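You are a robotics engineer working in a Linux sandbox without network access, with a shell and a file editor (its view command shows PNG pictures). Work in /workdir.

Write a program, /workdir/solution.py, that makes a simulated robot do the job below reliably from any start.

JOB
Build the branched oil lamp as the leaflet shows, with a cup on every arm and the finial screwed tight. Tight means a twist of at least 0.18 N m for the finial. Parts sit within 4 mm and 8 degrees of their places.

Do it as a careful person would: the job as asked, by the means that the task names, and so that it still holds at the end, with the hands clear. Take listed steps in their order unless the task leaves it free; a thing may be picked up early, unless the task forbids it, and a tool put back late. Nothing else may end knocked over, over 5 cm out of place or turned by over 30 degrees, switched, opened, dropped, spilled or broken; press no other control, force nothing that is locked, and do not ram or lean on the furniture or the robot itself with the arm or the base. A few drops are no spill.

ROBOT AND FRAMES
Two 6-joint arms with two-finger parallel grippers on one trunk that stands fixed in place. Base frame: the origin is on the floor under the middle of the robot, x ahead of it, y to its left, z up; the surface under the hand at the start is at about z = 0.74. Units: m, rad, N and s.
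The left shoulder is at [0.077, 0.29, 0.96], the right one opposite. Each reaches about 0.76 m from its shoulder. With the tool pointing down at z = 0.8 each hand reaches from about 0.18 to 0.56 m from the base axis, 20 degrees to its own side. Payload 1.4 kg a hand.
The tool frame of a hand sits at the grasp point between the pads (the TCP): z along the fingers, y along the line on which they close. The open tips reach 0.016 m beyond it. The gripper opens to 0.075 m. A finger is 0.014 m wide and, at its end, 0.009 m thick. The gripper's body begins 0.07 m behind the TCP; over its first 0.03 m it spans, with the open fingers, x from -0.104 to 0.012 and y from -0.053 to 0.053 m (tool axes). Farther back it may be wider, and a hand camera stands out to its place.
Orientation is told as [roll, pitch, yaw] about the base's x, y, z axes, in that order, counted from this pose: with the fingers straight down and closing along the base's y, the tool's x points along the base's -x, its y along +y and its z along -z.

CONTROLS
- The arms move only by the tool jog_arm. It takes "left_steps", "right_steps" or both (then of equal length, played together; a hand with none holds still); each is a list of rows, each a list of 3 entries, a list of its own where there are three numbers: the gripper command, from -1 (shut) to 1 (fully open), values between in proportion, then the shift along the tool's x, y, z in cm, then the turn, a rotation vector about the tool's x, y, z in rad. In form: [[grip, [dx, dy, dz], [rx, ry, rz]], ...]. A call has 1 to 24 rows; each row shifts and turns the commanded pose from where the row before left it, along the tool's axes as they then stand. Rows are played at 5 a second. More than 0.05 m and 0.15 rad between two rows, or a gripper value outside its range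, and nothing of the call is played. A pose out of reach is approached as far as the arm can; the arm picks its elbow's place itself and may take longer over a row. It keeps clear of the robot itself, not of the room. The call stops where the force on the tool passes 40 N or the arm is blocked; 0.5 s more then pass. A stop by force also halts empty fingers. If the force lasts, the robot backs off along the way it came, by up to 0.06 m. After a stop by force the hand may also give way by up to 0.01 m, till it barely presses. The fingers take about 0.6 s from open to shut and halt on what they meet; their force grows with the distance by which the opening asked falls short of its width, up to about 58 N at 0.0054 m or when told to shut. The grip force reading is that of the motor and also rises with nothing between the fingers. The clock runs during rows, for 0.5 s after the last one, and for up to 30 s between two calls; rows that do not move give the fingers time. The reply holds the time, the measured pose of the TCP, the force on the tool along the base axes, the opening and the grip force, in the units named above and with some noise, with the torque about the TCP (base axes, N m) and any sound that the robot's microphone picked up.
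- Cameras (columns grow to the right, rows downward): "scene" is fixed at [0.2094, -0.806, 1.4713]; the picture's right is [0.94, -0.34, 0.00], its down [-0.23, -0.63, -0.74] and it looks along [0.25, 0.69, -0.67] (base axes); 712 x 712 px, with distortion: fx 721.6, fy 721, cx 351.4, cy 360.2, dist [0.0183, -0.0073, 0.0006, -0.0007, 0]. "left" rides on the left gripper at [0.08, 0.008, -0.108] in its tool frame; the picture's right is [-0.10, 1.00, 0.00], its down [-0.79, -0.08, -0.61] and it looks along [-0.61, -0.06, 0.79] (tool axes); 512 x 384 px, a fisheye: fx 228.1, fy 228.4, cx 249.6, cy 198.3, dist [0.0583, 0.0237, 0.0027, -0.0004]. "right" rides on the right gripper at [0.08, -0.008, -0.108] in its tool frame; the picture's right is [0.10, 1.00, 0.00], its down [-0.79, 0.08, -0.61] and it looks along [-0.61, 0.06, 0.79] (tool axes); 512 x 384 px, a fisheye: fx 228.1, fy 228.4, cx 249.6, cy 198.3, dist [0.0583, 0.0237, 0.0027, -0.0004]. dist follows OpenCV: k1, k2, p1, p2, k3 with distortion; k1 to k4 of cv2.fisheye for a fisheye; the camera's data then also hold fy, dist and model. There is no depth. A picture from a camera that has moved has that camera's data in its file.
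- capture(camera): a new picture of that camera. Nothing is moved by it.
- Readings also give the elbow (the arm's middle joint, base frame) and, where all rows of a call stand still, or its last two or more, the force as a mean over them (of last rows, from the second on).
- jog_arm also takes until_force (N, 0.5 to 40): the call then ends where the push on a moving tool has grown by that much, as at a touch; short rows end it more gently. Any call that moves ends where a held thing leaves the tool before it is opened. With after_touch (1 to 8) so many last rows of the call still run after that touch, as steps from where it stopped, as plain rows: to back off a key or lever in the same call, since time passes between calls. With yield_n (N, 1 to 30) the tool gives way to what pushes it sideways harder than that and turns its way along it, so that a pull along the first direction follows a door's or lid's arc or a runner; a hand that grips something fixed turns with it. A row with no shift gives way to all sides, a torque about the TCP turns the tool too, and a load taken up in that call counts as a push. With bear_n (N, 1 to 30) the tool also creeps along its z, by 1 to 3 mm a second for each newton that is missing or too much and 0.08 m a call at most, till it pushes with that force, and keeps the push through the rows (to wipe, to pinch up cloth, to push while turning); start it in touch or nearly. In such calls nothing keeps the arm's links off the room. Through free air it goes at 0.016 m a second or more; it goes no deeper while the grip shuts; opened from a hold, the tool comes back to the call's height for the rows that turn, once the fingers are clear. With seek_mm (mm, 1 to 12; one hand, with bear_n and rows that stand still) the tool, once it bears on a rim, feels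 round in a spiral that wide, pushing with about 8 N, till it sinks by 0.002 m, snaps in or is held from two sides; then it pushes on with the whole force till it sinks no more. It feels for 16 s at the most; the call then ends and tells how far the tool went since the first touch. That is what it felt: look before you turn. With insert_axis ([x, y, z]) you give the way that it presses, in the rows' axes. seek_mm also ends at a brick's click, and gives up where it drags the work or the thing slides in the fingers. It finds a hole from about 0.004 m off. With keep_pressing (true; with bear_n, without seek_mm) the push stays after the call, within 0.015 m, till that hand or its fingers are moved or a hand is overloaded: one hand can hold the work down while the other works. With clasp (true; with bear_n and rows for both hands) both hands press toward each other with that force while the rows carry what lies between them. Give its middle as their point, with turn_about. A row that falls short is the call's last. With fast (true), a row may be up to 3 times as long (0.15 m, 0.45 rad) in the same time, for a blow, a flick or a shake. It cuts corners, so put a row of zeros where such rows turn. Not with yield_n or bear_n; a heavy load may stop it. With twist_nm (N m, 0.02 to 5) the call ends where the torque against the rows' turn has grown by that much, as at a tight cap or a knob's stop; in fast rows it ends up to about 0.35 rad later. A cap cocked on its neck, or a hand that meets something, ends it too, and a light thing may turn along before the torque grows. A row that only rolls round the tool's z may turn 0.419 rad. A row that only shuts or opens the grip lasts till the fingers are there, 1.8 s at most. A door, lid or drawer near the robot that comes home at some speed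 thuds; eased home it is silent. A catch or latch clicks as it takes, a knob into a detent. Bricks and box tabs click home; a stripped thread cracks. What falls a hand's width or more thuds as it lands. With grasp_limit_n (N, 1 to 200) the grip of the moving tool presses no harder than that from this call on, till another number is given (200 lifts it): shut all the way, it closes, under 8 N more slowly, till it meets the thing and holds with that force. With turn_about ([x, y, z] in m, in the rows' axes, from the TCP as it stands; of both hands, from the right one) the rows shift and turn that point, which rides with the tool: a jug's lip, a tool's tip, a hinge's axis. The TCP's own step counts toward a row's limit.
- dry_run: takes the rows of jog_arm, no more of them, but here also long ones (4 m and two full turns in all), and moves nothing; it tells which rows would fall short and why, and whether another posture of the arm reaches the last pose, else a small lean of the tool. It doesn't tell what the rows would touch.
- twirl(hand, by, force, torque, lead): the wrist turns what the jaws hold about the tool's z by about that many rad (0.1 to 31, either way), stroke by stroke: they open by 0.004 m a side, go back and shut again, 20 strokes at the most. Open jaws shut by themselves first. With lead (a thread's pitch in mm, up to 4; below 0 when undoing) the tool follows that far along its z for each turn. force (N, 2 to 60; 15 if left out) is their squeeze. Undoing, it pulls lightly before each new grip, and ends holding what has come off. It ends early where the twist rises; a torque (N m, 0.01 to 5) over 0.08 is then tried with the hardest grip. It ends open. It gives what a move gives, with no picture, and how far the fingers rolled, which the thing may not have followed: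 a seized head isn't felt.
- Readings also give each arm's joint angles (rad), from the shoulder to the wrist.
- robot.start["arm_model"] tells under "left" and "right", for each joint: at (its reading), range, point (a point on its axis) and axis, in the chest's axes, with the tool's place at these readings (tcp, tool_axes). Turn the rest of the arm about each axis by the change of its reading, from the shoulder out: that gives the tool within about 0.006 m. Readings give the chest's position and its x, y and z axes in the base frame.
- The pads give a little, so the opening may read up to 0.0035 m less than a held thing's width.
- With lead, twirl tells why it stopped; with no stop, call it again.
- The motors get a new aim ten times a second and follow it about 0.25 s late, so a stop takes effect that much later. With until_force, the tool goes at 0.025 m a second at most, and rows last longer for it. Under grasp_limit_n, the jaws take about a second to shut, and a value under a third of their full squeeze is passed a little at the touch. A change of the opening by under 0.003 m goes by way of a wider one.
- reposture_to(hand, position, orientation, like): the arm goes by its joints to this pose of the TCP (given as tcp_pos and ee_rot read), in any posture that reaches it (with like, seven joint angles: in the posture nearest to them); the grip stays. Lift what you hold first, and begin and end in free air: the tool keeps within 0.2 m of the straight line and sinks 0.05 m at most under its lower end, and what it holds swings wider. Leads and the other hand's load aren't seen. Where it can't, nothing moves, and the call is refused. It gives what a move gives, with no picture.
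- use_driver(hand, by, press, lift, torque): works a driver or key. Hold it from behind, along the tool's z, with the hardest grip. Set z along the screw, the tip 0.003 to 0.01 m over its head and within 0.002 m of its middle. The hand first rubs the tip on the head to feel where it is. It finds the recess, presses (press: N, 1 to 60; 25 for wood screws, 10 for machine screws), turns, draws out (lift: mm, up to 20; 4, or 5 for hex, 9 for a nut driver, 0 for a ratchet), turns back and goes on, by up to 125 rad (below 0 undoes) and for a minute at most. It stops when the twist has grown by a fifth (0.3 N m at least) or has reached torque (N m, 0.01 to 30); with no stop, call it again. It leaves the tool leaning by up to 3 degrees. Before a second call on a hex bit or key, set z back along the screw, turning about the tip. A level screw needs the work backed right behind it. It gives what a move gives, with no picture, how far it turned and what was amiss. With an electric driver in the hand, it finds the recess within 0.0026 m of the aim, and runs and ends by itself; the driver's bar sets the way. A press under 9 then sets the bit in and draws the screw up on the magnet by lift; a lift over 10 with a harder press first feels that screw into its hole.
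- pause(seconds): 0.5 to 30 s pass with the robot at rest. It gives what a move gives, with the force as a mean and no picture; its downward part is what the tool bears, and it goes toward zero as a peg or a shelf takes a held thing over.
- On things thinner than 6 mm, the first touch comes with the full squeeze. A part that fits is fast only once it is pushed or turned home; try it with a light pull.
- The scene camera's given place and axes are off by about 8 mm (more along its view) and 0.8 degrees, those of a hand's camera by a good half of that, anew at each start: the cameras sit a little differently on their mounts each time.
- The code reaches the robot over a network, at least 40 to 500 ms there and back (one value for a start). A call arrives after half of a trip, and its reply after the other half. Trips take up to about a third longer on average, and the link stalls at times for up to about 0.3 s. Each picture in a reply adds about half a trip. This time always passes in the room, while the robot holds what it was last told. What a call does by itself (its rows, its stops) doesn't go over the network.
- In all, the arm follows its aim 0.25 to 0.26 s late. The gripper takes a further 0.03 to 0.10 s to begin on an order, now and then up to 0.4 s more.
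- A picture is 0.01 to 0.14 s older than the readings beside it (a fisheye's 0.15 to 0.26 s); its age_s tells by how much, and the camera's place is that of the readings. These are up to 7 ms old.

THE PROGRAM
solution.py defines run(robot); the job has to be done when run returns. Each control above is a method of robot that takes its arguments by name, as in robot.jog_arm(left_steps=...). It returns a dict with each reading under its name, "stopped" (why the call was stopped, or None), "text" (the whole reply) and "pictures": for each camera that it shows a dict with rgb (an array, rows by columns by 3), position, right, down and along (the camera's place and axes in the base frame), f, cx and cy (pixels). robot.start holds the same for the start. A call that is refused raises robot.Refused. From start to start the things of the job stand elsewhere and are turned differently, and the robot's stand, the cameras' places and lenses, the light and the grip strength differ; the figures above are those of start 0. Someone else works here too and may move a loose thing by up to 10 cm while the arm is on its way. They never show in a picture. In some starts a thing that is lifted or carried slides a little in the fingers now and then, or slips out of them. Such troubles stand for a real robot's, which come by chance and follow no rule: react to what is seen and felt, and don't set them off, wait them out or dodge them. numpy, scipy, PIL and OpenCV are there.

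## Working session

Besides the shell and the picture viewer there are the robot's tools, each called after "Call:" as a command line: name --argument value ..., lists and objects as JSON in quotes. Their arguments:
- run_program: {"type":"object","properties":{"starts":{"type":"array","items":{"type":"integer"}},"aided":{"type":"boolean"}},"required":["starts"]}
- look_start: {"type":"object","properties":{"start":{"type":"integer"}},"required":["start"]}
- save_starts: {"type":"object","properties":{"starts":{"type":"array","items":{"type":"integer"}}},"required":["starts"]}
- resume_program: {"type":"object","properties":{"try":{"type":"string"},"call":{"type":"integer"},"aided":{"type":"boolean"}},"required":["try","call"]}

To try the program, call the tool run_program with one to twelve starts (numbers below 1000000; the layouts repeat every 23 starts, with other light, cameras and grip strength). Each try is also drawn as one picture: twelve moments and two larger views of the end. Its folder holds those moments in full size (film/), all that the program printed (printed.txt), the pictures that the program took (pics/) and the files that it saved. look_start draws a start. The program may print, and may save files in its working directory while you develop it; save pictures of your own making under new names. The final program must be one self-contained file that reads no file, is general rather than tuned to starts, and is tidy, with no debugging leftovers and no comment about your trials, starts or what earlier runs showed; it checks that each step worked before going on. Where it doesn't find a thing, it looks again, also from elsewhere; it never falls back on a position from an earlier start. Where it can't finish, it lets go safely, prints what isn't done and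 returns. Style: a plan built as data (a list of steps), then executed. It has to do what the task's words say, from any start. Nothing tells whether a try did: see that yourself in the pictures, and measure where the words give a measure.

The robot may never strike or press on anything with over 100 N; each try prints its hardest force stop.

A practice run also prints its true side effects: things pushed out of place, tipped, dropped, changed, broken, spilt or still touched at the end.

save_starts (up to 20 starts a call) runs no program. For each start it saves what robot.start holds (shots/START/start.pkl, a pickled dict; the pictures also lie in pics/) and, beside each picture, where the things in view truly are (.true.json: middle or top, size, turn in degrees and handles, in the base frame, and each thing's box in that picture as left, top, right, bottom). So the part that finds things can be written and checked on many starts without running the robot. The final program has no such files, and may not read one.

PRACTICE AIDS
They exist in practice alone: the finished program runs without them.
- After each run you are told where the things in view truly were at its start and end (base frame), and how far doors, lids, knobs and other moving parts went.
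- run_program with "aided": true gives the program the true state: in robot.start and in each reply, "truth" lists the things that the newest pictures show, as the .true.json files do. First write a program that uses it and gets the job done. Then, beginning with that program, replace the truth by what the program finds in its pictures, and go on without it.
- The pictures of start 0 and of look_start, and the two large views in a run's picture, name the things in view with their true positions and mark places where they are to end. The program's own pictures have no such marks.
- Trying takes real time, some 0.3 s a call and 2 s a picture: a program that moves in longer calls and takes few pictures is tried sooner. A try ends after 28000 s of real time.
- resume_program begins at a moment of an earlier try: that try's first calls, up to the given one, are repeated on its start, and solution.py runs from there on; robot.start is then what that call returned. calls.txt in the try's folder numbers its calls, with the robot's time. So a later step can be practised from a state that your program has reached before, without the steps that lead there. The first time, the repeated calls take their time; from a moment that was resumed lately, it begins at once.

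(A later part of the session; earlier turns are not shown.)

```bash
cd /workdir && cat src/job.py src/hand.py
```

```text
# ---------------------------------------------------------------- the steps of the job

def cheapest(plans):
    return min(plans, key=lambda plan: plan[0], default=None)


def next_move(bench, thing, grace):
    """The next move of a part on a way to its seat, by one hand or by both: a skill and its arguments, or None."""
    hands = [thing.host] if thing.host else bench.nearest_hands(thing.middle)
    direct = cheapest(plan for hand in hands for plan in plan_direct(bench, hand, thing, grace))
    if direct:
        way = direct[1]
        return (seat, way) if thing.host else (pick, way.hand, thing, way.grasps)
    for giver in hands * bool(thing.kind in HUBS or thing.place[2, 2] < 0.9 or thing.host):
        passing = plan_pass(bench, giver, thing, grace)
        if passing:
            return (hand_over, giver, *passing[1:]) if thing.host else (pick, giver, thing, passing[0])
    return None


def leads_on(bench, thing, place):
    """Whether a part would have a way to its seat if it lay at this place."""
    now = thing.host, thing.place, thing.doubt
    thing.put(None, place, thing.doubt)
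    move = next_move(bench, thing, 0.0)
    thing.put(*now)
    return move is not None


def choose_staging(bench, thing, zones, grace, due):
    """A hand, grasp, place and lean to put a part down with. For one that is due, dead ends are added to the zones."""
    plans = []
    for _ in range(8):
        best = cheapest((cost, hand, *plan) for hand in ([thing.host] if thing.host else bench.hands)
                        for cost, *plan in plan_stagings(bench, hand, thing, zones, grace))
        if not best:
            break
        place = lain(thing, *best[3:])
        if not due or leads_on(bench, thing, place):
            return best[1:]
        plans.append(best[1:])
        zones.append((apply(place, thing.shape.middle),) * 2 + (-0.01,))
    return plans[0] if plans else None


def stage(bench, thing, zones=(), grace=0.0, due=False):
    """Puts a part in a free and handy place, outside the lamp's room and these zones; tells whether there was a way."""
    narrow = lamp_zones(bench) + list(zones)
    if thing.host is None:
        plan = choose_staging(bench, thing, narrow, grace, due)
        if not plan:
            return False
        pick(bench, plan[0], thing, plan[1])
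    plan = choose_staging(bench, thing, narrow, 0.0, due) or choose_staging(bench, thing, lamp_zones(bench), 0.0, False)
    if not plan:
        raise Trouble(f'there is no room to put the {thing.kind} down')
    put_down(bench, thing.host, *plan[2:])
    return True


def clear_one(bench, zones, but=None):
    """Takes one part out of some zones, the deepest that can be taken; tells whether there was one."""
    depths = {thing: leeway(zones, skin_of([thing.solid])).min() for thing in bench.loose() if thing is not but}
    return any(stage(bench, thing, zones) for thing in sorted(depths, key=depths.get) if depths[thing] < 0)


def find_parts(bench):
    """Finds all parts. One that does not sit surely in the fingers is put down, to be found anew."""
    if bench.eyes.map is None:
        bench.survey()
    bench.find_missing()
    if bench.missing()['foot']:
        raise Trouble('the foot is not to be seen')
    for thing in bench.held():
        if not thing.host.sure:
            stage(bench, thing)


def place_foot(bench):
    """Clears the workplace and the way there, and slides the foot to it. Once parts are on it, less will do."""
    for attempt in range(5):
        distance, turn = (0.05, 0.28) if bench.mounted('dish') or attempt > 2 else (0.02, 0.2)
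        place = bench.lamp.at
        if bench.yaw_known and np.linalg.norm(place[:3, 3] - workplace(bench)) < distance and askew(place) < turn:
            return
        for thing in bench.held():
            stage(bench, thing)
        for _ in range(16):
            if not clear_one(bench, lamp_zones(bench)):
                break
        best = cheapest((cost, hand, grasp, end) for hand in bench.hands for cost, grasp, end in plan_slides(bench, hand))
        if best:
            slide(bench, *best[1:])
    if not bench.mounted('cross hub'):
        raise Trouble('the foot has not come to its place')


def make_way(bench, things, kind):
    """Moves something so that one of these parts may get to its seat; tells whether anything could be moved."""
    if bench.held():
        return stage(bench, things[0], due=things[0].kind == kind)
    return (clear_one(bench, lamp_zones(bench))
            or any(stage(bench, thing, [(thing.middle, thing.middle, 0.0)], grace, True)
                   for grace in (0.0, 0.002, 0.004) for thing in things)
            or any(clear_one(bench, [approach_zone(thing)], thing) for thing in things))


def mount(bench, kind, count):
    """Brings the number of parts of a kind on the lamp up to this count. With each detour it gets less choosy."""
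    detours = 0
    for _ in range(14):
        if len(bench.mounted(kind)) >= count:
            return
        things = bench.held() or sorted(bench.loose(kind), key=lambda part: np.linalg.norm(part.middle - bench.lamp.middle))
        graces = (0.0, 0.002) if bench.held() else [np.clip(0.0007 * (detours - 1), 0, 0.002)]
        moves = (next_move(bench, thing, grace) for grace in graces for thing in things if thing.kind == kind)
        skill, *arguments = next(filter(None, moves), [None])
        if skill:
            skill(bench, *arguments)
        elif make_way(bench, things, kind):
            detours += 1
        else:
            raise Trouble(f'no {kind} can be taken')
    raise Trouble(f'the {kind} does not get to its seat')


def tighten_finial(bench):
    """Takes hold of the finial once more, unless it is known to be tight."""
    finial = bench.mounted('finial')[0]
    if not bench.tight:
        grasps = Grasps.drawn('finial', bench.rng, True)
        best = cheapest(plan for hand in bench.hands for plan in plan_mounts(bench, hand, finial, grasps, 0.001))
        if best:
            way = best[1]
            finial.at = pose(way.seats[:3, :3], finial.at[:3, 3])
            reach_for(bench, way.hand, finial, way.grasps)
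            take_hold(way.hand, finial, way.grasps)
            if screw(bench, way):
                release(bench, way)
    if not bench.tight:
        raise Trouble('the finial is not tight')


def inspect(bench):
    """Makes sure that all cups are still on their arms, and takes the hands away."""
    views = bench.look_round(apply(bench.lamp.at, 0.16 * EZ), (-0.9, 0.0, 0.9), 0.6, 0.22, 0.12)
    for cup in bench.mounted('cup'):
        check_seat(bench, cup, views, 0.003)
    for hand in bench.hands:
        bench.park(hand)


LEAFLET = [('dish', 1), ('short baluster', 1), ('cross hub', 1), ('long arm', 4), ('cup', 4), ('tall baluster', 1),
           ('straight hub', 1), ('short arm', 2), ('cup', 2), ('bowl', 1), ('finial', 1)]
ORDER = [kind for kind, count in LEAFLET for _ in range(count)]
PLAN = ([('find the parts', find_parts, ()), ('place the foot', place_foot, ())]
        + [(f'mount {kind} {ORDER[:k + 1].count(kind)} of {COUNTS[kind]}', mount, (kind, ORDER[:k + 1].count(kind)))
           for k, kind in enumerate(ORDER)]
        + [('tighten the finial', tighten_finial, ()), ('inspect the lamp', inspect, ())])
SETBACKS = 12                       # how often one step may go wrong


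def leave(bench):
    """Puts down what the hands hold, and takes them away."""
    for hand in bench.hands:
        try:
            if hand.load:
                stage(bench, hand.load)
            bench.park(hand)
        except (Trouble, hand.robot.Refused) as trouble:
            print(f'leaving: {trouble}')


def carry_out(bench, plan):
    """Carries out the steps in order. After a setback it begins again: a step that is already done costs nothing."""
    setbacks, done = [0] * len(plan), 0
    while done < len(plan):
        name, step, arguments = plan[done]
        try:
            step(bench, *arguments)
            done += 1
        except (Trouble, bench.eyes.robot.Refused) as trouble:
            print(f'{name}: {trouble}')
            if isinstance(trouble, Slip):
                bench.lose(trouble.thing)
            setbacks[done] += 1
            if setbacks[done] == SETBACKS:
                leave(bench)
                return [name for name, _, _ in plan[done:]]
            if setbacks[done] % 2 == 0:
                for hand in bench.hands:
                    hand.sure = False
            done = 0
    return []


def run(robot):
    undone = carry_out(Bench(robot), PLAN)
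    print('Not done: ' + ', '.join(undone) if undone else 'The lamp is built.')


# ---------------------------------------------------------------- moving a hand

class Trouble(Exception):
    """A step did not work out."""


class Slip(Trouble):
    """A part has slipped out of the fingers."""

    def __init__(self, thing):
        super().__init__(f'the {thing.kind} slipped out of the fingers')
        self.thing = thing


class Hand:
    """One arm with its gripper and camera: its readings, its command, and its ways of moving."""
    OPEN = 0.075
    LEVER = np.array([0.4, 0.45, 0.35, 0.28, 0.2, 0.12])      # how far the hand moves for a turn of each joint
    FRICTION = np.radians([0.14, 0.45, -0.35, 0.32, 0.14, -0.17])     # how far each joint may stick off its aim
    STIFFNESS = np.array([80, 80, 80, 10, 10, 10])                    # N m per rad
    SHAKE = np.r_[np.linspace(2, 0.4, 14) * (-1) ** np.arange(14), 0]     # a dying shake brings the joints to their aims

    def __init__(self, robot, side):
        self.robot, self.side, self.linkage = robot, side, Linkage(side)
        self.offset, self.opening, self.guests, self.hold, self.other = np.eye(4), self.OPEN, [], None, None
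        self.lens, self.view, self.rng = Lens(robot.start['pictures'][side]), None, np.random.default_rng(0)
        self.sure, self.reply, self.contact, self.bias = True, robot.start, np.zeros(3), np.zeros(6)
        self.note(robot.start)
        self.command = self.reading

    def note(self, reply):
        turn = Rotation.from_euler('xyz', reply[self.side + '_ee_rot']).as_matrix()
        self.reading = pose(turn @ DOWN, reply[self.side + '_tcp_pos'])
        self.q, self.width = inverse(self.side, self.reading)[0], reply[self.side + '_width']
        self.force = np.array(reply.get(self.side + '_mean force', reply[self.side + '_contact_force']), float)
        self.torque = np.array(reply[self.side + '_torque'], float)

    def call(self, control, **arguments):
        self.reply = getattr(self.robot, control)(**arguments)
        self.note(self.reply)
        self.other.note(self.reply)

    @property
    def tool(self):
        """Where the tool truly is."""
        return self.offset @ self.linkage.tool(self.q)

    def joints(self, tool):
        return self.linkage.joints(inv(self.offset) @ tool)

    def rough_joints(self, tool):
        """Joint angles without the small bends, and their room: quick for many poses."""
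        q, room = inverse(self.side, inv(self.linkage.base(self.linkage.numbers)) @ tool)
        q = q - self.linkage.numbers[:6]
        return q, np.minimum(room, np.minimum(q - Q_LOW, Q_HIGH - q).min(-1))

    def solids(self, q=None, width=None, seen=False):
        """The solids of the gripper, and then those of the limbs."""
        frames = [self.offset @ f for f in self.linkage.frames(self.q if q is None else q)]
        return (gripper(self.side, frames[5], self.width if width is None else width, seen)
                + [(shape, frames[k]) for k, shape in LIMBS])

    @property
    def place(self):
        """Where the camera truly is."""
        return self.tool @ self.linkage.mount

    @property
    def chain(self):
        return [(self.view, False)]

    def trust(self, view):
        """Corrects the hand's place by that of its newest picture."""
        self.offset = view.at @ inv(self.linkage.tool(view.q) @ self.linkage.mount)

    @property
    def load(self):
        return self.guests[0] if self.guests else None

    @property
    def weight(self):
        return sum(WEIGHTS[thing.kind] for load in self.guests for thing in load.family)

    @property
    def grasp(self):
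        """The tool's pose on what it holds."""
        return inv(self.linkage.mount @ self.load.at)

    def bulk(self, q=None, width=None):
        """The solids of the arm and of what it holds."""
        solids, back = self.solids(q, width), inv(self.tool)
        return solids + [(thing.shape, solids[0][1] @ back @ thing.place) for load in self.guests for thing in load.family]

    def room(self, obstacles, q, enough=Obstacles.AMPLE, least=-0.004):
        return np.minimum(obstacles.room(self.bulk(q), enough, least), self.off_trunk(q, self.width, enough, least))

    def off_trunk(self, q, width, enough, least):
        """How much nearer to the trunk the robot would let the gripper come."""
        return KEEP_OUT.room(gripper(self.side, forward(self.side, q), width), enough, least)

    def play(self, aims, rest=0, **options):
        """Plays commanded poses as rows; tells why they were cut short, if they were."""
        aims = list(aims) + [aims[-1] if len(aims) else self.command] * rest
        grip = float(np.clip(2 * self.opening / self.OPEN - 1, -1, 1))
        for first in range(0, len(aims), 24):
            batch = [self.command] + aims[first:first + 24]
            moves = [untwist(inv(a) @ b) for a, b in zip(batch, batch[1:])]
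            rows = [[grip, (100 * m[:3]).tolist(), m[3:].tolist()] for m in moves]
            self.call('jog_arm', **{self.side + '_steps': rows}, **options)
            stop = self.reply['stopped'] or ('out of reach' in self.reply['text'] and 'out of reach')
            self.command = self.reading if stop else batch[-1]
            if stop and self.load and 'left the tool' in stop:
                raise Slip(self.load)
            if stop:
                return stop
        return None

    def braced(self, q):
        """What to ask of the soft joints, so that they come to these angles under the load and the contact that is meant."""
        rates = (forward(self.side, q + 1e-6 * np.eye(6)) - forward(self.side, q))[:, :3, 3] / 1e-6
        q = q + self.bias - rates @ (self.contact - self.weight * EZ) / self.STIFFNESS
        return np.clip(q, Q_LOW + (0.01, 0.01, 0.35, 0.01, 0.01, 0.01), Q_HIGH - 0.01)

    def aims(self, corners):
        """Commanded poses along straight lines between joint angles, in steps that a row allows."""
        aims, last, corners = [], self.command, [self.braced(q) for q in corners]
        for a, b in zip([inverse(self.side, self.command)[0]] + list(corners), corners):
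            n = 1
            while True:
                leg = forward(self.side, a + np.linspace(0, 1, n + 1)[1:, None] * (b - a))
                worst = max(max(d / 0.04, t / 0.14) for d, t in map(gap, [last] + list(leg), leg))
                if worst <= 1:
                    break
                n = max(n + 1, int(n * worst))
            aims, last = aims + list(leg), leg[-1]
        return aims

    def route(self, goal, obstacles, margin=0.012):
        """Joint angles, one after the other, that lead freely to the goal; None if there are none."""
        rng, ends = self.rng, np.array([self.q, goal])
        tools, slack = forward(self.side, ends), np.minimum(self.room(obstacles, ends) - 0.002, margin)
        away = [moved(T, d) for T in tools for d in (0.05 * EZ, 0.12 * EZ, 0.2 * EZ, -0.05 * T[:3, 2], -0.12 * T[:3, 2])]
        lifted, reach = inverse(self.side, np.array(away))
        drawn = ends[rng.integers(0, 2, 90)] + rng.normal(0, 0.3, (90, 6)) * (1, 0.6, 0.6, 1, 1, 1) - (0, 0.2, 0.2, 0, 0, 0)
        nodes = np.clip(np.vstack([lifted[reach > -0.4], drawn]), Q_LOW + 0.15, Q_HIGH - 0.15)
        nodes[:, 2] = np.maximum(nodes[:, 2], 0.6)
        nodes = np.vstack([ends, nodes])
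        cost = np.linalg.norm((nodes[:, None] - nodes) * self.LEVER, axis=-1) + 0.03
        checked = set()
        for attempt in range(150):
            if attempt == 1:
                cramped = 2 + np.nonzero(self.room(obstacles, nodes[2:], margin) < margin)[0]
                cost[cramped], cost[:, cramped] = 0, 0
            before, path = dijkstra(cost, indices=0, return_predecessors=True)[1], [1]
            while path[0] > 0:
                path.insert(0, before[path[0]])
            if path[0] < 0:
                return None
            for a, b in zip(path, path[1:]):
                if (a, b) not in checked:
                    s = steps(cost[a, b], 0.012)
                    q = nodes[a] + s[:, None] * (nodes[b] - nodes[a])
                    need = (slack + 0.2 * np.linalg.norm((q[:, None] - ends) * self.LEVER, axis=-1) - 0.003).min(1)
                    if (self.room(obstacles, q, margin) < np.minimum(need, margin)).any():
                        cost[a, b] = cost[b, a] = 0
                        break
                    checked.add((a, b))
            else:
                return nodes[path[1:]]
        return None

    def follow(self, tools, shake=False, **options):
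        """Leads the tool along true poses, making up for the joints' friction."""
        path, room = self.joints(np.array(tools))
        if room.min() < -0.25:
            return 'out of reach'
        corners, way = [], np.zeros(6)
        for last, q in zip([self.q] + list(path), path):
            way = np.clip(way + (q - last) / 0.002, -1, 1)
            corners.append(q + np.abs(self.FRICTION) * way)
        if shake:
            corners[-1:] = path[-1] + np.outer(self.SHAKE, self.FRICTION)
        return self.play(self.aims(corners), 1, **options)

    def glide(self, tool, pace=0.015, **options):
        """Moves the tool straight to a true pose."""
        start = self.tool
        distance, angle = gap(start, tool)
        n = max(pieces(distance, pace), pieces(angle, 0.1))
        return self.follow([between(start, tool, s) for s in np.arange(1, n + 1) / n], **options)

    def settle(self, tool, within=0.0012):
        """Glides through free air to a pose, and corrects till the readings agree."""
        bias, pushed = self.bias, np.zeros(3)
        for _ in range(4):
            stop = self.glide(tool, shake=True)
            (distance, angle), short = gap(self.tool, tool), (tool - self.tool)[:3, 3]
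            if stop or distance > 0.015 or short @ pushed > 0.0067 ** 2:
                self.bias = bias
                raise Trouble(f'the {self.side} hand was held up')
            gain = np.clip(distance / 0.005, 0.45, 0.85)
            self.bias, pushed = self.bias + gain * (self.joints(tool)[0] - self.q), pushed + gain * short
            if distance < within and angle < 10 * within:
                break

    def travel(self, goal, obstacles, shake=False):
        """Goes through free air to these joint angles; tells whether it got there. If stopped, it backs off."""
        self.offset, self.bias, self.contact = np.eye(4), np.zeros(6), np.zeros(3)
        for _ in range(3):
            route = self.route(goal, obstacles)
            if route is None:
                continue
            way = np.sign(goal - np.vstack([self.q, route])[-2])
            end = goal + np.outer(self.SHAKE, self.FRICTION) if shake else [goal + 0.8 * way * np.abs(self.FRICTION)]
            trail = [self.command] + self.aims([q for q in route for _ in range(2)] + list(end))
            if not self.play(trail[1:], 1):
                if shake and not self.load:
                    self.command = between(self.command, self.reading, 0.3)
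                return True
            came = np.argmin([np.dot(gap(self.reading, aim), (1, 0.2)) for aim in trail])
            self.play(self.aims(inverse(self.side, np.array(trail[:max(came, 1)][:-4:-1]))[0]), 1)
        return False

    def grip(self, opening, **options):
        self.opening = min(opening, self.OPEN)
        return self.play([], 2, **options)
```

```bash
cd /workdir && cat src/grasp.py src/parts.py src/bench.py
```

```text
# ---------------------------------------------------------------- ways to hold the parts

def pinch(centre, axis, width, about=None, firm=True):
    """A line (mm) along which the fingers can close on a part, and an axis about which that line may be turned.

    A firm pinch holds the part well enough to mount it."""
    return np.array(centre) / 1000, unit(axis), width / 1000, about, firm


def arm_pinches(reach):
    pinches, bends = [pinch((0, 0, z), EY, 11.2) for z in (9, 10, 11, 12)], np.insert(arm_bends(reach), 1, 0, 1)
    for a, b in zip(bends[:3], bends[1:]):
        for s in (0.35, 0.5, 0.65):
            pinches.append(pinch(a + s * (b - a), EY, 6.9, unit(b - a), False))
    ends = [((0, 0, -0.3), EZ, 30.8), ((0, 0, -13.5), EX, 7),
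            ((reach, 0, 23.6), EX, 18.8, EZ), ((reach / 2 - 1, 0, 12), EX, reach + 9)]
    return pinches + [pinch(*end, firm=False) for end in ends if end[2] < 65] * 2


PINCHES = {
    'foot': [pinch((0, 0, z), axis, 9) for z in (50, 65, 80, 110, 165, 185) for axis in (EX, EY)],
    'dish': [pinch((0, 0, 16), EY, 24, EZ)],
    'short baluster': [pinch((0, 0, 15), EY, 35.8, EZ), pinch((0, 0, 15), EZ, 30, firm=False)],
    'tall baluster': [pinch((0, 0, 30), EY, 26.8, EZ), pinch((0, 0, 58), EY, 24.8, EZ),
                      pinch((0, 0, 30), EZ, 60, firm=False)],
    'cross hub': [pinch((0, 0, 10), axis, 58.2) for axis in (EX, EY)] * 2
    + [pinch(21 * side, EZ, 18, firm=False) for side in (EX, EY, -EX, -EY)],
    'straight hub': [pinch((0, 0, 10), EY, 22.2), pinch((0, 0, 10), EX, 58.2)] * 2
    + [pinch((x, 0, 9), EY, 22.2, firm=False) for x in (-19, 19)],
    'long arm': arm_pinches(85),
    'short arm': arm_pinches(48.6),
    'cup': [pinch((0, 0, 24), EY, 40.6, EZ)] * 3 + [pinch((0, 0, 1), EY, 19, EZ, False)],
    'bowl': [pinch((0, 0, 33), EY, 53, EZ)] * 3 + [pinch((0, 0, 2), EY, 24.6, EZ, False)],
    'finial': [pinch((0, 0, 7), EY, 26.8, EZ)],
}


class Grasps:
    """A stack of tool poses on a part, in the part's axes.

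    Each has the part's width there, how wide the fingers come, how far beyond the TCP they pinch, a cost, whether it is
    firm, and the pose in which the fingers come: a lying arm may be met askew, for they turn it as they close."""

    def __init__(self, tools, width, opening, depth, cost, firm, start=None):
        self.tools, self.width, self.opening, self.depth, self.cost, self.firm = tools, width, opening, depth, cost, firm
        self.start = tools if start is None else start

    def __len__(self):
        return len(self.width)

    def __getitem__(self, index):
        return Grasps(*(np.asarray(column)[index] for column in vars(self).values()))

    def repeated(self, count):
        return self[None][np.zeros(count, int)]

    @property
    def pinch(self):
        """The point of the part between the pads."""
        return self.tools[..., :3, 3] + self.tools[..., :3, 2] * np.asarray(self.depth)[..., None]

    def pivoted(self, angle):
        """The grasps after the tool has turned about the line along which the fingers close."""
        R = self.tools[..., :3, :3] @ spin(1, angle)
        tools = pose(R, self.pinch - R[..., 2] * np.asarray(self.depth)[..., None])
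        return Grasps(tools, self.width, self.opening, self.depth, self.cost, self.firm)

    @classmethod
    def drawn(cls, kind, rng, firm, place=None, count=40000):
        """Grasps at random on the firm pinches of a part, or on all; given its place, such as clear the table."""
        pinches, columns = [p for p in PINCHES[kind] if p[4] or not firm], []
        n, up = count // len(pinches), EZ if place is None else place[2, :3]
        for centre, axis, width, about, _ in pinches:
            y = np.outer(rng.choice((-1, 1), 5 * n), axis)
            if about is not None:
                y = Rotation.from_rotvec(np.outer(rng.uniform(0, 2 * np.pi, 5 * n), about)).apply(y)
            y = y[np.argsort(np.abs(y @ up) + 0.05 * rng.random(5 * n))[:n]]
            z = unit(np.cross(y, rng.normal(size=(n, 3)) + 1.2 * np.cross(y, up)))
            if kind == 'finial' and firm:           # from above, with a lean that keeps the wrist off its stops
                z = unit(np.cross(y, EZ) * rng.uniform(0.15, 0.35, (n, 1)) - EZ)
            depth = rng.uniform(0.011, 0.013, n) if kind == 'finial' and firm else rng.uniform(-0.004, 0.012, n)
            x, spare = np.cross(y, z), rng.choice((0.006, 0.01, 0.016), n)
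            aside = np.clip(rng.normal(0.003 * (x @ up), 0.002), -0.004, 0.004) * (not firm)
            skew = rng.uniform(-0.75, 0.75, n) * rng.integers(0, 2, n) * (width < 0.008 and about is not None)
            opening = np.minimum(width + spare + 0.025 * np.abs(skew), Hand.OPEN)
            if place is not None:
                above = apply(place, centre)[2] - TABLE + aside * (x @ up) - 0.007 * np.abs(x @ up)
                above -= (opening / 2 + 0.009) * np.abs(y @ up) + rng.uniform(0.0007, 0.003, n)
                depth = np.maximum(depth, 0.016 - above / np.maximum(-z @ up, 1e-3))
            cost = 5000 * (depth - 0.002) ** 2 + 20000 * aside ** 2 + 0.003 / spare + 2 * np.abs(skew)
            cost += 0.6 * firm * np.arccos(np.clip(-z[:, 2], -1, 1)) ** 2
            if kind in HUBS and about is EZ:        # an arm's thin disc is easily missed, most of all from its flat side
                cost += 2 * (1 - np.abs(y @ axis)) + 500 * np.maximum(depth - 0.013 + 0.006 * np.abs(z[:, 2]), 0)
            if kind in HUBS and firm:               # nor should that disc hide the peg from the hand's camera
                cost += np.exp(-((unit(0.08 * x - 0.108 * z) - unit((1, 0, 0.11))) ** 2).sum(1) / 0.12 ** 2)
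            if kind == 'straight hub' and axis[0]:  # held by its ends, it is harder to line up
                cost += 0.4
            tools = pose(np.stack([x, y, z], -1), aside[:, None] * x - depth[:, None] * z)
            start = pose(Rotation.from_rotvec(np.outer(skew, up)).as_matrix(), centre) @ tools
            columns.append((moved(tools, centre), np.full(n, width), opening, depth, cost, np.full(n, firm), start))
        grasps = cls(*map(np.concatenate, zip(*columns)))
        return grasps[grasps.depth < 0.0135]

    def as_held(self, hand):
        """This grasp, as it has turned out in the hand."""
        return Grasps(hand.grasp, self.width, self.opening, apply(inv(hand.grasp), self.pinch)[2], 0.0, self.firm)


def drawn_back(tool, distance):
    return tool @ shift(z=-distance)


# ---------------------------------------------------------------- the parts (mm; each stands on its origin)

SOCKET = 21.0


def arm_bends(reach):
    return np.array([(0, 6.7), (0.326 * reach, 17.3), (0.62 * reach, 7), (reach - 5.5, 7), (reach - 1.6, 8.6),
                     (reach, 12.5), (reach, 21.5)])


def lamp_arm(reach):
    """An arm; its origin is where the block sits on the hub, and x points to the cup."""
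    bends, shape = arm_bends(reach), box(7, 7, (-15.7, 0)) + box(11.2, 11.2, (0, 15.1))
    for a, b in zip(bends, bends[1:]):
        shape += tube(a, b, 3.45)
    seat = turned([(0, 21), (5, 21), (9.4, 22.7), (9.4, 24.5), (2.8, 24.5), (2.8, 32), (0, 32)])
    return (shape + seat.placed(shift(x=reach / 1000))).tidied()


def hub(lobes):
    turns = [pose(spin(2, 2 * np.pi * k / lobes)) for k in range(lobes)]
    lobe = [(26.2, -11.1), (28.2, -10.3), (29.1, -8.2), (29.1, 8.2), (28.2, 10.3), (26.2, 11.1), (11.1, 11.1)]
    corners = np.vstack([lobe[:7 if lobes == 4 else 6] @ T[:2, :2].T for T in turns])
    body = sum((box(58, 22, (0, 18)).placed(T) for T in turns[:lobes // 2]), Shape()).tidied()
    holes = sum((square_hole(SOCKET, 7.7, 18).placed(T) for T in turns), square_hole(0, 8.9, 18))
    return Shape(body.solids, body.skin, prism_edges(corners, 0, 17.7)) + holes


def rod(side=8.0, taper=195.6, neck=201.8, top=217.6):
    square = np.array([(-1, -1), (1, -1), (1, 1), (-1, 1)]) / 2
    cone = np.vstack([np.c_[square * side, [taper] * 4], np.c_[square * 5.8, [neck] * 4]]) / 1000
    thread = turned([(0, neck), (3.7, neck), (3.7, top - 1.2), (2.7, top), (0, top)])
    return (box(side, side, (23, taper)) + convex(cone) + thread).tidied()


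SHAPES = {
    'foot': turned([(0, 0), (73, 0), (73, 7.5), (45, 15), (14, 24), (0, 24)], 0.006),
    'rod': rod(),
    'dish': turned([(0, 0), (47, 0), (58, 6.5), (61.5, 11), (60, 11), (47, 3), (12, 3), (12, 22), (6, 22), (6, 18)], 0.005),
    'short baluster': turned([(0, 0), (12, 0), (12.4, 3.3), (16.7, 9), (17.9, 15), (17, 20), (11.9, 27), (12.3, 30),
                              (6.1, 30), (6.1, 26)]),
    'tall baluster': turned([(0, 0), (12.4, 0), (12.4, 2.7), (9.4, 9), (9.2, 17.5), (13.2, 26), (13.4, 33.3), (9.4, 41.8),
                             (9.2, 51.3), (12.2, 56.4), (12.5, 60), (6.1, 60), (6.1, 56)]),
    'cross hub': hub(4),
    'straight hub': hub(2),
    'long arm': lamp_arm(85),
    'short arm': lamp_arm(48.6),
    'cup': turned([(0, 0), (9.5, 0), (9.2, 1.8), (7.2, 4.5), (7.6, 8.9), (15.4, 12.3), (19.4, 18.2), (20.5, 26.5),
                   (19.6, 27.8), (18, 22), (8, 13), (0, 12)]),
    'bowl': turned([(0, 0), (12.3, 0), (12.3, 2.3), (9.3, 8), (9.7, 15.7), (22.1, 23), (25.8, 28.1), (26.6, 36.8),
                    (25.4, 36.8), (20, 26), (9.5, 24), (9.5, 36.6), (6.2, 36.6), (6.2, 33)]),
    'finial': turned([(0, 0), (10.5, 0), (12.9, 2.4), (13.2, 11.8), (7.8, 16.3), (7.7, 18), (10.5, 23.5), (6.9, 32.9),
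                      (1.5, 43), (0, 43)]),
}
WEIGHTS = {'foot': 18, 'rod': 1, 'dish': 3, 'short baluster': 1.6, 'tall baluster': 1.4, 'cross hub': 2.6,
           'straight hub': 1.6, 'long arm': 0.65, 'short arm': 0.5, 'cup': 0.65, 'bowl': 1.3, 'finial': 1.2}      # N
COUNTS = {kind: {'long arm': 4, 'short arm': 2, 'cup': 6}.get(kind, 1) for kind in SHAPES if kind != 'rod'}


# ---------------------------------------------------------------- what is known of the table

UNSEEN = np.vstack([box((250, 650), (-300, 200), (950, 958), 0.02).skin, box((200, 700), 1600, (810, 815), 0.03).skin,
                    box((0, 400), 1600, (0, 5), 0.03).placed(pose(spin(1, -1.08), (0.64, 0, 0.76))).skin])
ASTRAY = turned([(0, 0), (110, 0), (110, 225), (0, 225)], 0.015).skin       # where a lamp that was moved may have its rod
SPOTS = np.array([(x, y, TABLE) for x in (0.36, 0.6) for y in (-0.45, -0.15, 0.15, 0.45)])


class Bench:
    """The hands, the things on the table, and what stands in the way."""
    LOW, HIGH = np.array([0.12, -0.8, TABLE - 0.0325]), np.array([0.8, 0.8, TABLE + 0.07])

    def __init__(self, robot):
        self.hands = [Hand(robot, side) for side in SIDES]
        self.hands[0].other, self.hands[1].other = self.hands[::-1]
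        self.eyes, self.things, self.rng = Eyes(robot, self.hands), [], np.random.default_rng(0)
        self.fixed, self.last_seen, self.astray = Obstacles((UNSEEN, 0), (TRUNK, 0)), [], np.zeros((0, 3))
        self.lamp, self.yaw_known, self.tight, self.rack_moved = None, False, False, False

    def loose(self, kind=None):
        """The parts that are not on the lamp."""
        return [thing for thing in self.things if thing not in self.lamp.family and kind in (None, thing.kind)]

    def mounted(self, kind):
        return [thing for thing in self.lamp.family if thing.kind == kind] if self.lamp else []

    def held(self):
        return [hand.load for hand in self.hands if hand.load]

    def nearest_hands(self, point):
        return sorted(self.hands, key=lambda hand: np.linalg.norm(shoulder(hand.side) - point))

    def missing(self):
        return {kind: count - sum(thing.kind == kind for thing in self.things) for kind, count in COUNTS.items()}

    def solids(self, without=()):
        return [thing.solid for thing in self.things if thing not in without]

    def obstacles(self, without=()):
        return self.fixed + Obstacles((skin_of(self.solids(without)), 0), (self.astray, 0))

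    def around(self, hand, narrowly=False):
        """All that a hand has to keep clear of; the other arm gets a wider berth, unless there is no room for it."""
        return self.obstacles(hand.guests) + Obstacles((skin_of(hand.other.solids()), 0.002 if narrowly else 0.015))

    def go(self, hand, tool):
        """Brings a hand to a pose through free air; the other hand makes way if it has to, unless it holds a part out."""
        q = hand.linkage.joints(tool)[0]
        crowded = Obstacles((skin_of(hand.other.solids()), 0), table=False).room(hand.solids(q[None]))[0] < 0.025
        if crowded and not hand.other.load or not hand.travel(q, self.around(hand), True):
            if not hand.other.load:
                self.park(hand.other)
            if not hand.travel(q, self.around(hand, narrowly=True), True):
                raise Trouble(f'the {hand.side} hand finds no way')

    def park(self, hand):
        if np.abs(hand.q - PARKED).max() > 0.1 and not hand.travel(PARKED, self.around(hand)):
            hand.travel(PARKED, self.around(hand, narrowly=True))

    def watch(self, hand, target, liking, distance=0.13, radius=0.03, avoid=Obstacles()):
        """A picture of a point from a direction that is liked; none if the hand finds no place for it."""
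        obstacles = self.around(hand) + avoid
        solids = self.solids() * (radius < 0.1) + hand.other.solids(seen=True) + self.clutter.screens
        blockers = [(shape, at) for shape, at in solids if shape.depth(apply(inv(at), target)) > 0.012]
        for q, _ in zip(self.eyes.viewpoint(hand, target, obstacles, blockers, distance, liking, radius), range(3)):
            if hand.travel(q, obstacles):
                return [self.eyes.look(hand)]
        return []

    def look_round(self, target, bearings, rise, distance, radius):
        """Pictures of a point by the nearer hand, from several bearings about its own."""
        hand = self.nearest_hands(target)[0]
        toward, views = unit((shoulder(hand.side) - target) * (1, 1, 0)), []
        self.park(hand.other)
        for bearing in bearings:
            liked = unit(spin(2, bearing) @ toward + rise * EZ)
            views += self.watch(hand, target, lambda directions: 6 * directions @ liked, distance, radius)
        return views

    def survey(self):
        """Looks all over the table, and finds the parts."""
        views = []
        for hand in self.hands:
            self.park(hand.other)
            views += [self.eyes.capture(hand) for q in SURVEY if hand.travel(q, self.around(hand))]
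        self.park(self.hands[-1])
        views = self.eyes.chart(views)
        self.clutter = Clutter(views, self.hands[0].linkage.base(self.hands[0].linkage.numbers))
        self.search(views, self.LOW, self.HIGH)

    def search(self, views, low, high):
        """Finds missing parts in a box of space."""
        for thing in Search(views, self.solids(), self.clutter).run(low, high, self.missing()):
            self.clutter.erase(*thing.solid)
            thing.lay(thing.at)
            if thing.kind == 'foot':
                if self.lamp is None:
                    self.lamp = thing
                    Thing('rod', thing.at).put(thing, thing.at, spread(0.2, 0.1))
                self.lamp.lay(pose(self.lamp.at[:3, :3], np.r_[thing.at[:2, 3], TABLE]))
                self.things, self.yaw_known = self.loose() + self.lamp.family, bool(self.mounted('cross hub'))
                self.align_lamp()
            else:
                self.things.append(thing)
                self.adopt(thing)
        self.clutter.update()
        self.fixed = Obstacles((self.clutter.points, 0.001), (apply(self.clutter.base, TRUNK), 0))
        if not any(self.missing().values()):
            self.astray = np.zeros((0, 3))

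    def adopt(self, thing):
        """Counts a part that is found on its seat as mounted; so too one well down the rod, and the finial on its top."""
        highest = 0.012 if thing.kind == 'finial' else max(lead(thing.kind) - 0.035, 0.005)
        seats = free_seats(self, thing.kind)
        for host, seat in sorted(seats, key=lambda entry: gap(entry[0].place @ entry[1], thing.at)[1]):
            x, y, z = thing.middle - apply(host.place @ seat, thing.shape.middle)
            if np.hypot(x, y) < 0.008 and -0.01 < z < highest:
                self.tight, thing.seat = False, seat
                return thing.put(host, host.place @ seat, looseness(thing.kind))
        return None

    def find_missing(self):
        """Looks for missing parts where they were last seen, and then all over the table."""
        near = self.last_seen or [SPOTS.mean(0)]
        for spot in self.last_seen + sorted(SPOTS, key=lambda spot: np.linalg.norm(spot - near, axis=1).min()):
            if self.rack_moved or any(self.missing().values()):
                views = self.look_round(spot, (-1.3, -0.5, 0.0, 0.5, 1.3), 1.2, 0.22, 0.1)
                if self.rack_moved:
                    self.clutter.find_rack(views)
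                reach, self.rack_moved = np.array([0.19, 0.19, 1.0]), False
                self.search(views, np.maximum(spot - reach, self.LOW), np.minimum(spot + reach, self.HIGH))
                if self.lamp in self.things and np.linalg.norm(self.lamp.at[:3, 3] - spot) < 0.15:
                    self.search(views, self.lamp.at[:3, 3] - (0.15, 0.15, 0), self.lamp.at[:3, 3] + (0.15, 0.15, 0.28))
        self.last_seen = []

    def lose(self, thing):
        """Gives up the belief of where a thing is, but keeps clear of that place. The lamp is found again as a whole."""
        self.last_seen.append(np.r_[thing.middle[:2], TABLE])
        if thing not in self.held():
            self.astray = np.vstack([self.astray, skin_of([member.solid for member in thing.family])]
                                    + [apply(thing.at, ASTRAY)] * (thing is self.lamp))
        self.things = [other for other in self.things if other not in thing.family]
        thing.put(None, thing.place, thing.doubt)

    def check_rack(self, view):
        """If a picture shows that the rack has been moved, it has to be found anew, and so have the parts on it."""
        if self.clutter.rack_gone(view):
            shape, at = self.clutter.rack[0]
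            self.rack_moved, self.last_seen = True, [at[:3, 3]] + self.last_seen
            for thing in self.loose():
                if not thing.host and shape.depth(apply(inv(at), np.r_[thing.middle[:2], TABLE + 0.01])) < 0:
                    self.lose(thing)
            raise Trouble('the rack is not where it was')

    def align_lamp(self):
        """Looks at the lamp from two sides to learn just where it stands, and how its hubs are turned."""
        foot, family, tries = self.lamp, self.lamp.family, []
        views = self.look_round(apply(foot.at, 0.11 * EZ), (-0.7, 0.7), 0.7, 0.19, 0.1)
        start = [thing.at for thing in family]
        for yaw in np.radians(np.arange(0, 360, 10) if self.mounted('cross hub') else [0]):
            foot.at = start[0] @ pose(spin(2, yaw))
            seen = self.refit(family[:2] + [thing for thing in family if thing.kind.endswith(('hub', 'arm'))], views, True)
            tries.append((borne_out(sum(seen.values(), [])), [thing.at for thing in family]))
            for thing, at in zip(family, start):
                thing.at = at
        for thing, at in zip(family, max(tries, key=lambda entry: entry[0])[1]):
            thing.at = at

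    def refit(self, things, views, sweep=False, focus=None):
        """Fits things to new pictures, most of all about a point of focus; gives each thing's sightings."""
        seen = {}
        for thing in things:
            for link, _ in thing.chain:
                link.information = getattr(link, 'doubt', link.information)
            others = self.solids([thing]) + self.clutter.screens
            near = None if focus is None else apply(inv(thing.place), focus)
            seen[thing] = [Sighting(view, thing.shape, [(view, True)] + thing.chain,
                                    in_the_way(others, view, thing.middle, thing.shape.radius), thing.kind != 'rod', near)
                           for view in views]
        fit(sum(seen.values(), []), SWEPT if sweep else SWEPT[2:], sweep)
        for hand in self.hands:
            if hand.view in views and np.abs(hand.view.q - hand.q).max() < 0.01:
                hand.trust(hand.view)
        return seen

    def confirm(self, thing, views):
        """Fits a thing to new pictures, from more first guesses if it has shifted; tells how surely it is there."""
        start, tries = thing.at, []
        doubt = np.linalg.cholesky(np.linalg.inv(thing.doubt))
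        for attempt in range(36):
            thing.at = start @ twist(doubt @ self.rng.normal(0, 1.8 if attempt > 1 else 0, 6))
            sightings = sightings_of(thing, views, self.solids([thing]) + self.clutter.screens, fixed=True)
            thing.information = thing.doubt
            fit(sightings, SWEPT if attempt % 2 else WIDE, attempt % 2)
            tries.append((borne_out(sightings) + 0.1 * (attempt == 0), thing.at, [s.chain[0][0].at for s in sightings]))
            if max(entry[0] for entry in tries) > (0.75 if attempt < 10 else 0.5):
                break
        share, thing.at, cameras = max(tries, key=lambda entry: entry[0])
        before = [view.at for view in views]
        if share > 0.2:
            for view, at in zip(views, cameras):
                if view is not thing.chain[0][0]:
                    view.at = at
            sightings = self.refit([thing], views)[thing]
            if borne_out(sightings) > 0.4 or likeness(sightings) > 0.35:
                return borne_out(sightings) + likeness(sightings) / 2
        thing.at = start
        for view, at in zip(views, before):
            view.at = at
        return 0.0

    def brass_at(self, thing, views):
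        """From one where the pictures show brass all over a thing's place, to minus one; and at how many points."""
        points, seen = apply(thing.place, thing.shape.probes[0]), []
        screens = self.clutter.screens + [self.clutter.top] + [other.solid for other in self.things if other.kind == 'rod']
        for view in views:
            shown = view.sample(view.clear, points) > 0.9
            for shape, at in screens:
                shown &= ~shape.hides(apply(inv(at), points), apply(inv(at), view.at[:3, 3]))
            seen.extend(view.sample(widened(view.evidence, 2), points[shown]))
        return sum(seen) / (len(seen) + 5), len(seen)

    def gone(self, view):
        """The things on the table that a picture should show, and does not."""
        eye = view.at[:3, 3]
        near = [thing for thing in self.things if thing.host is None and np.linalg.norm(thing.middle - eye) < 0.35]
        return [thing for thing in near for brass, count in [self.brass_at(thing, [view])] if count > 40 and brass < -0.3]
```

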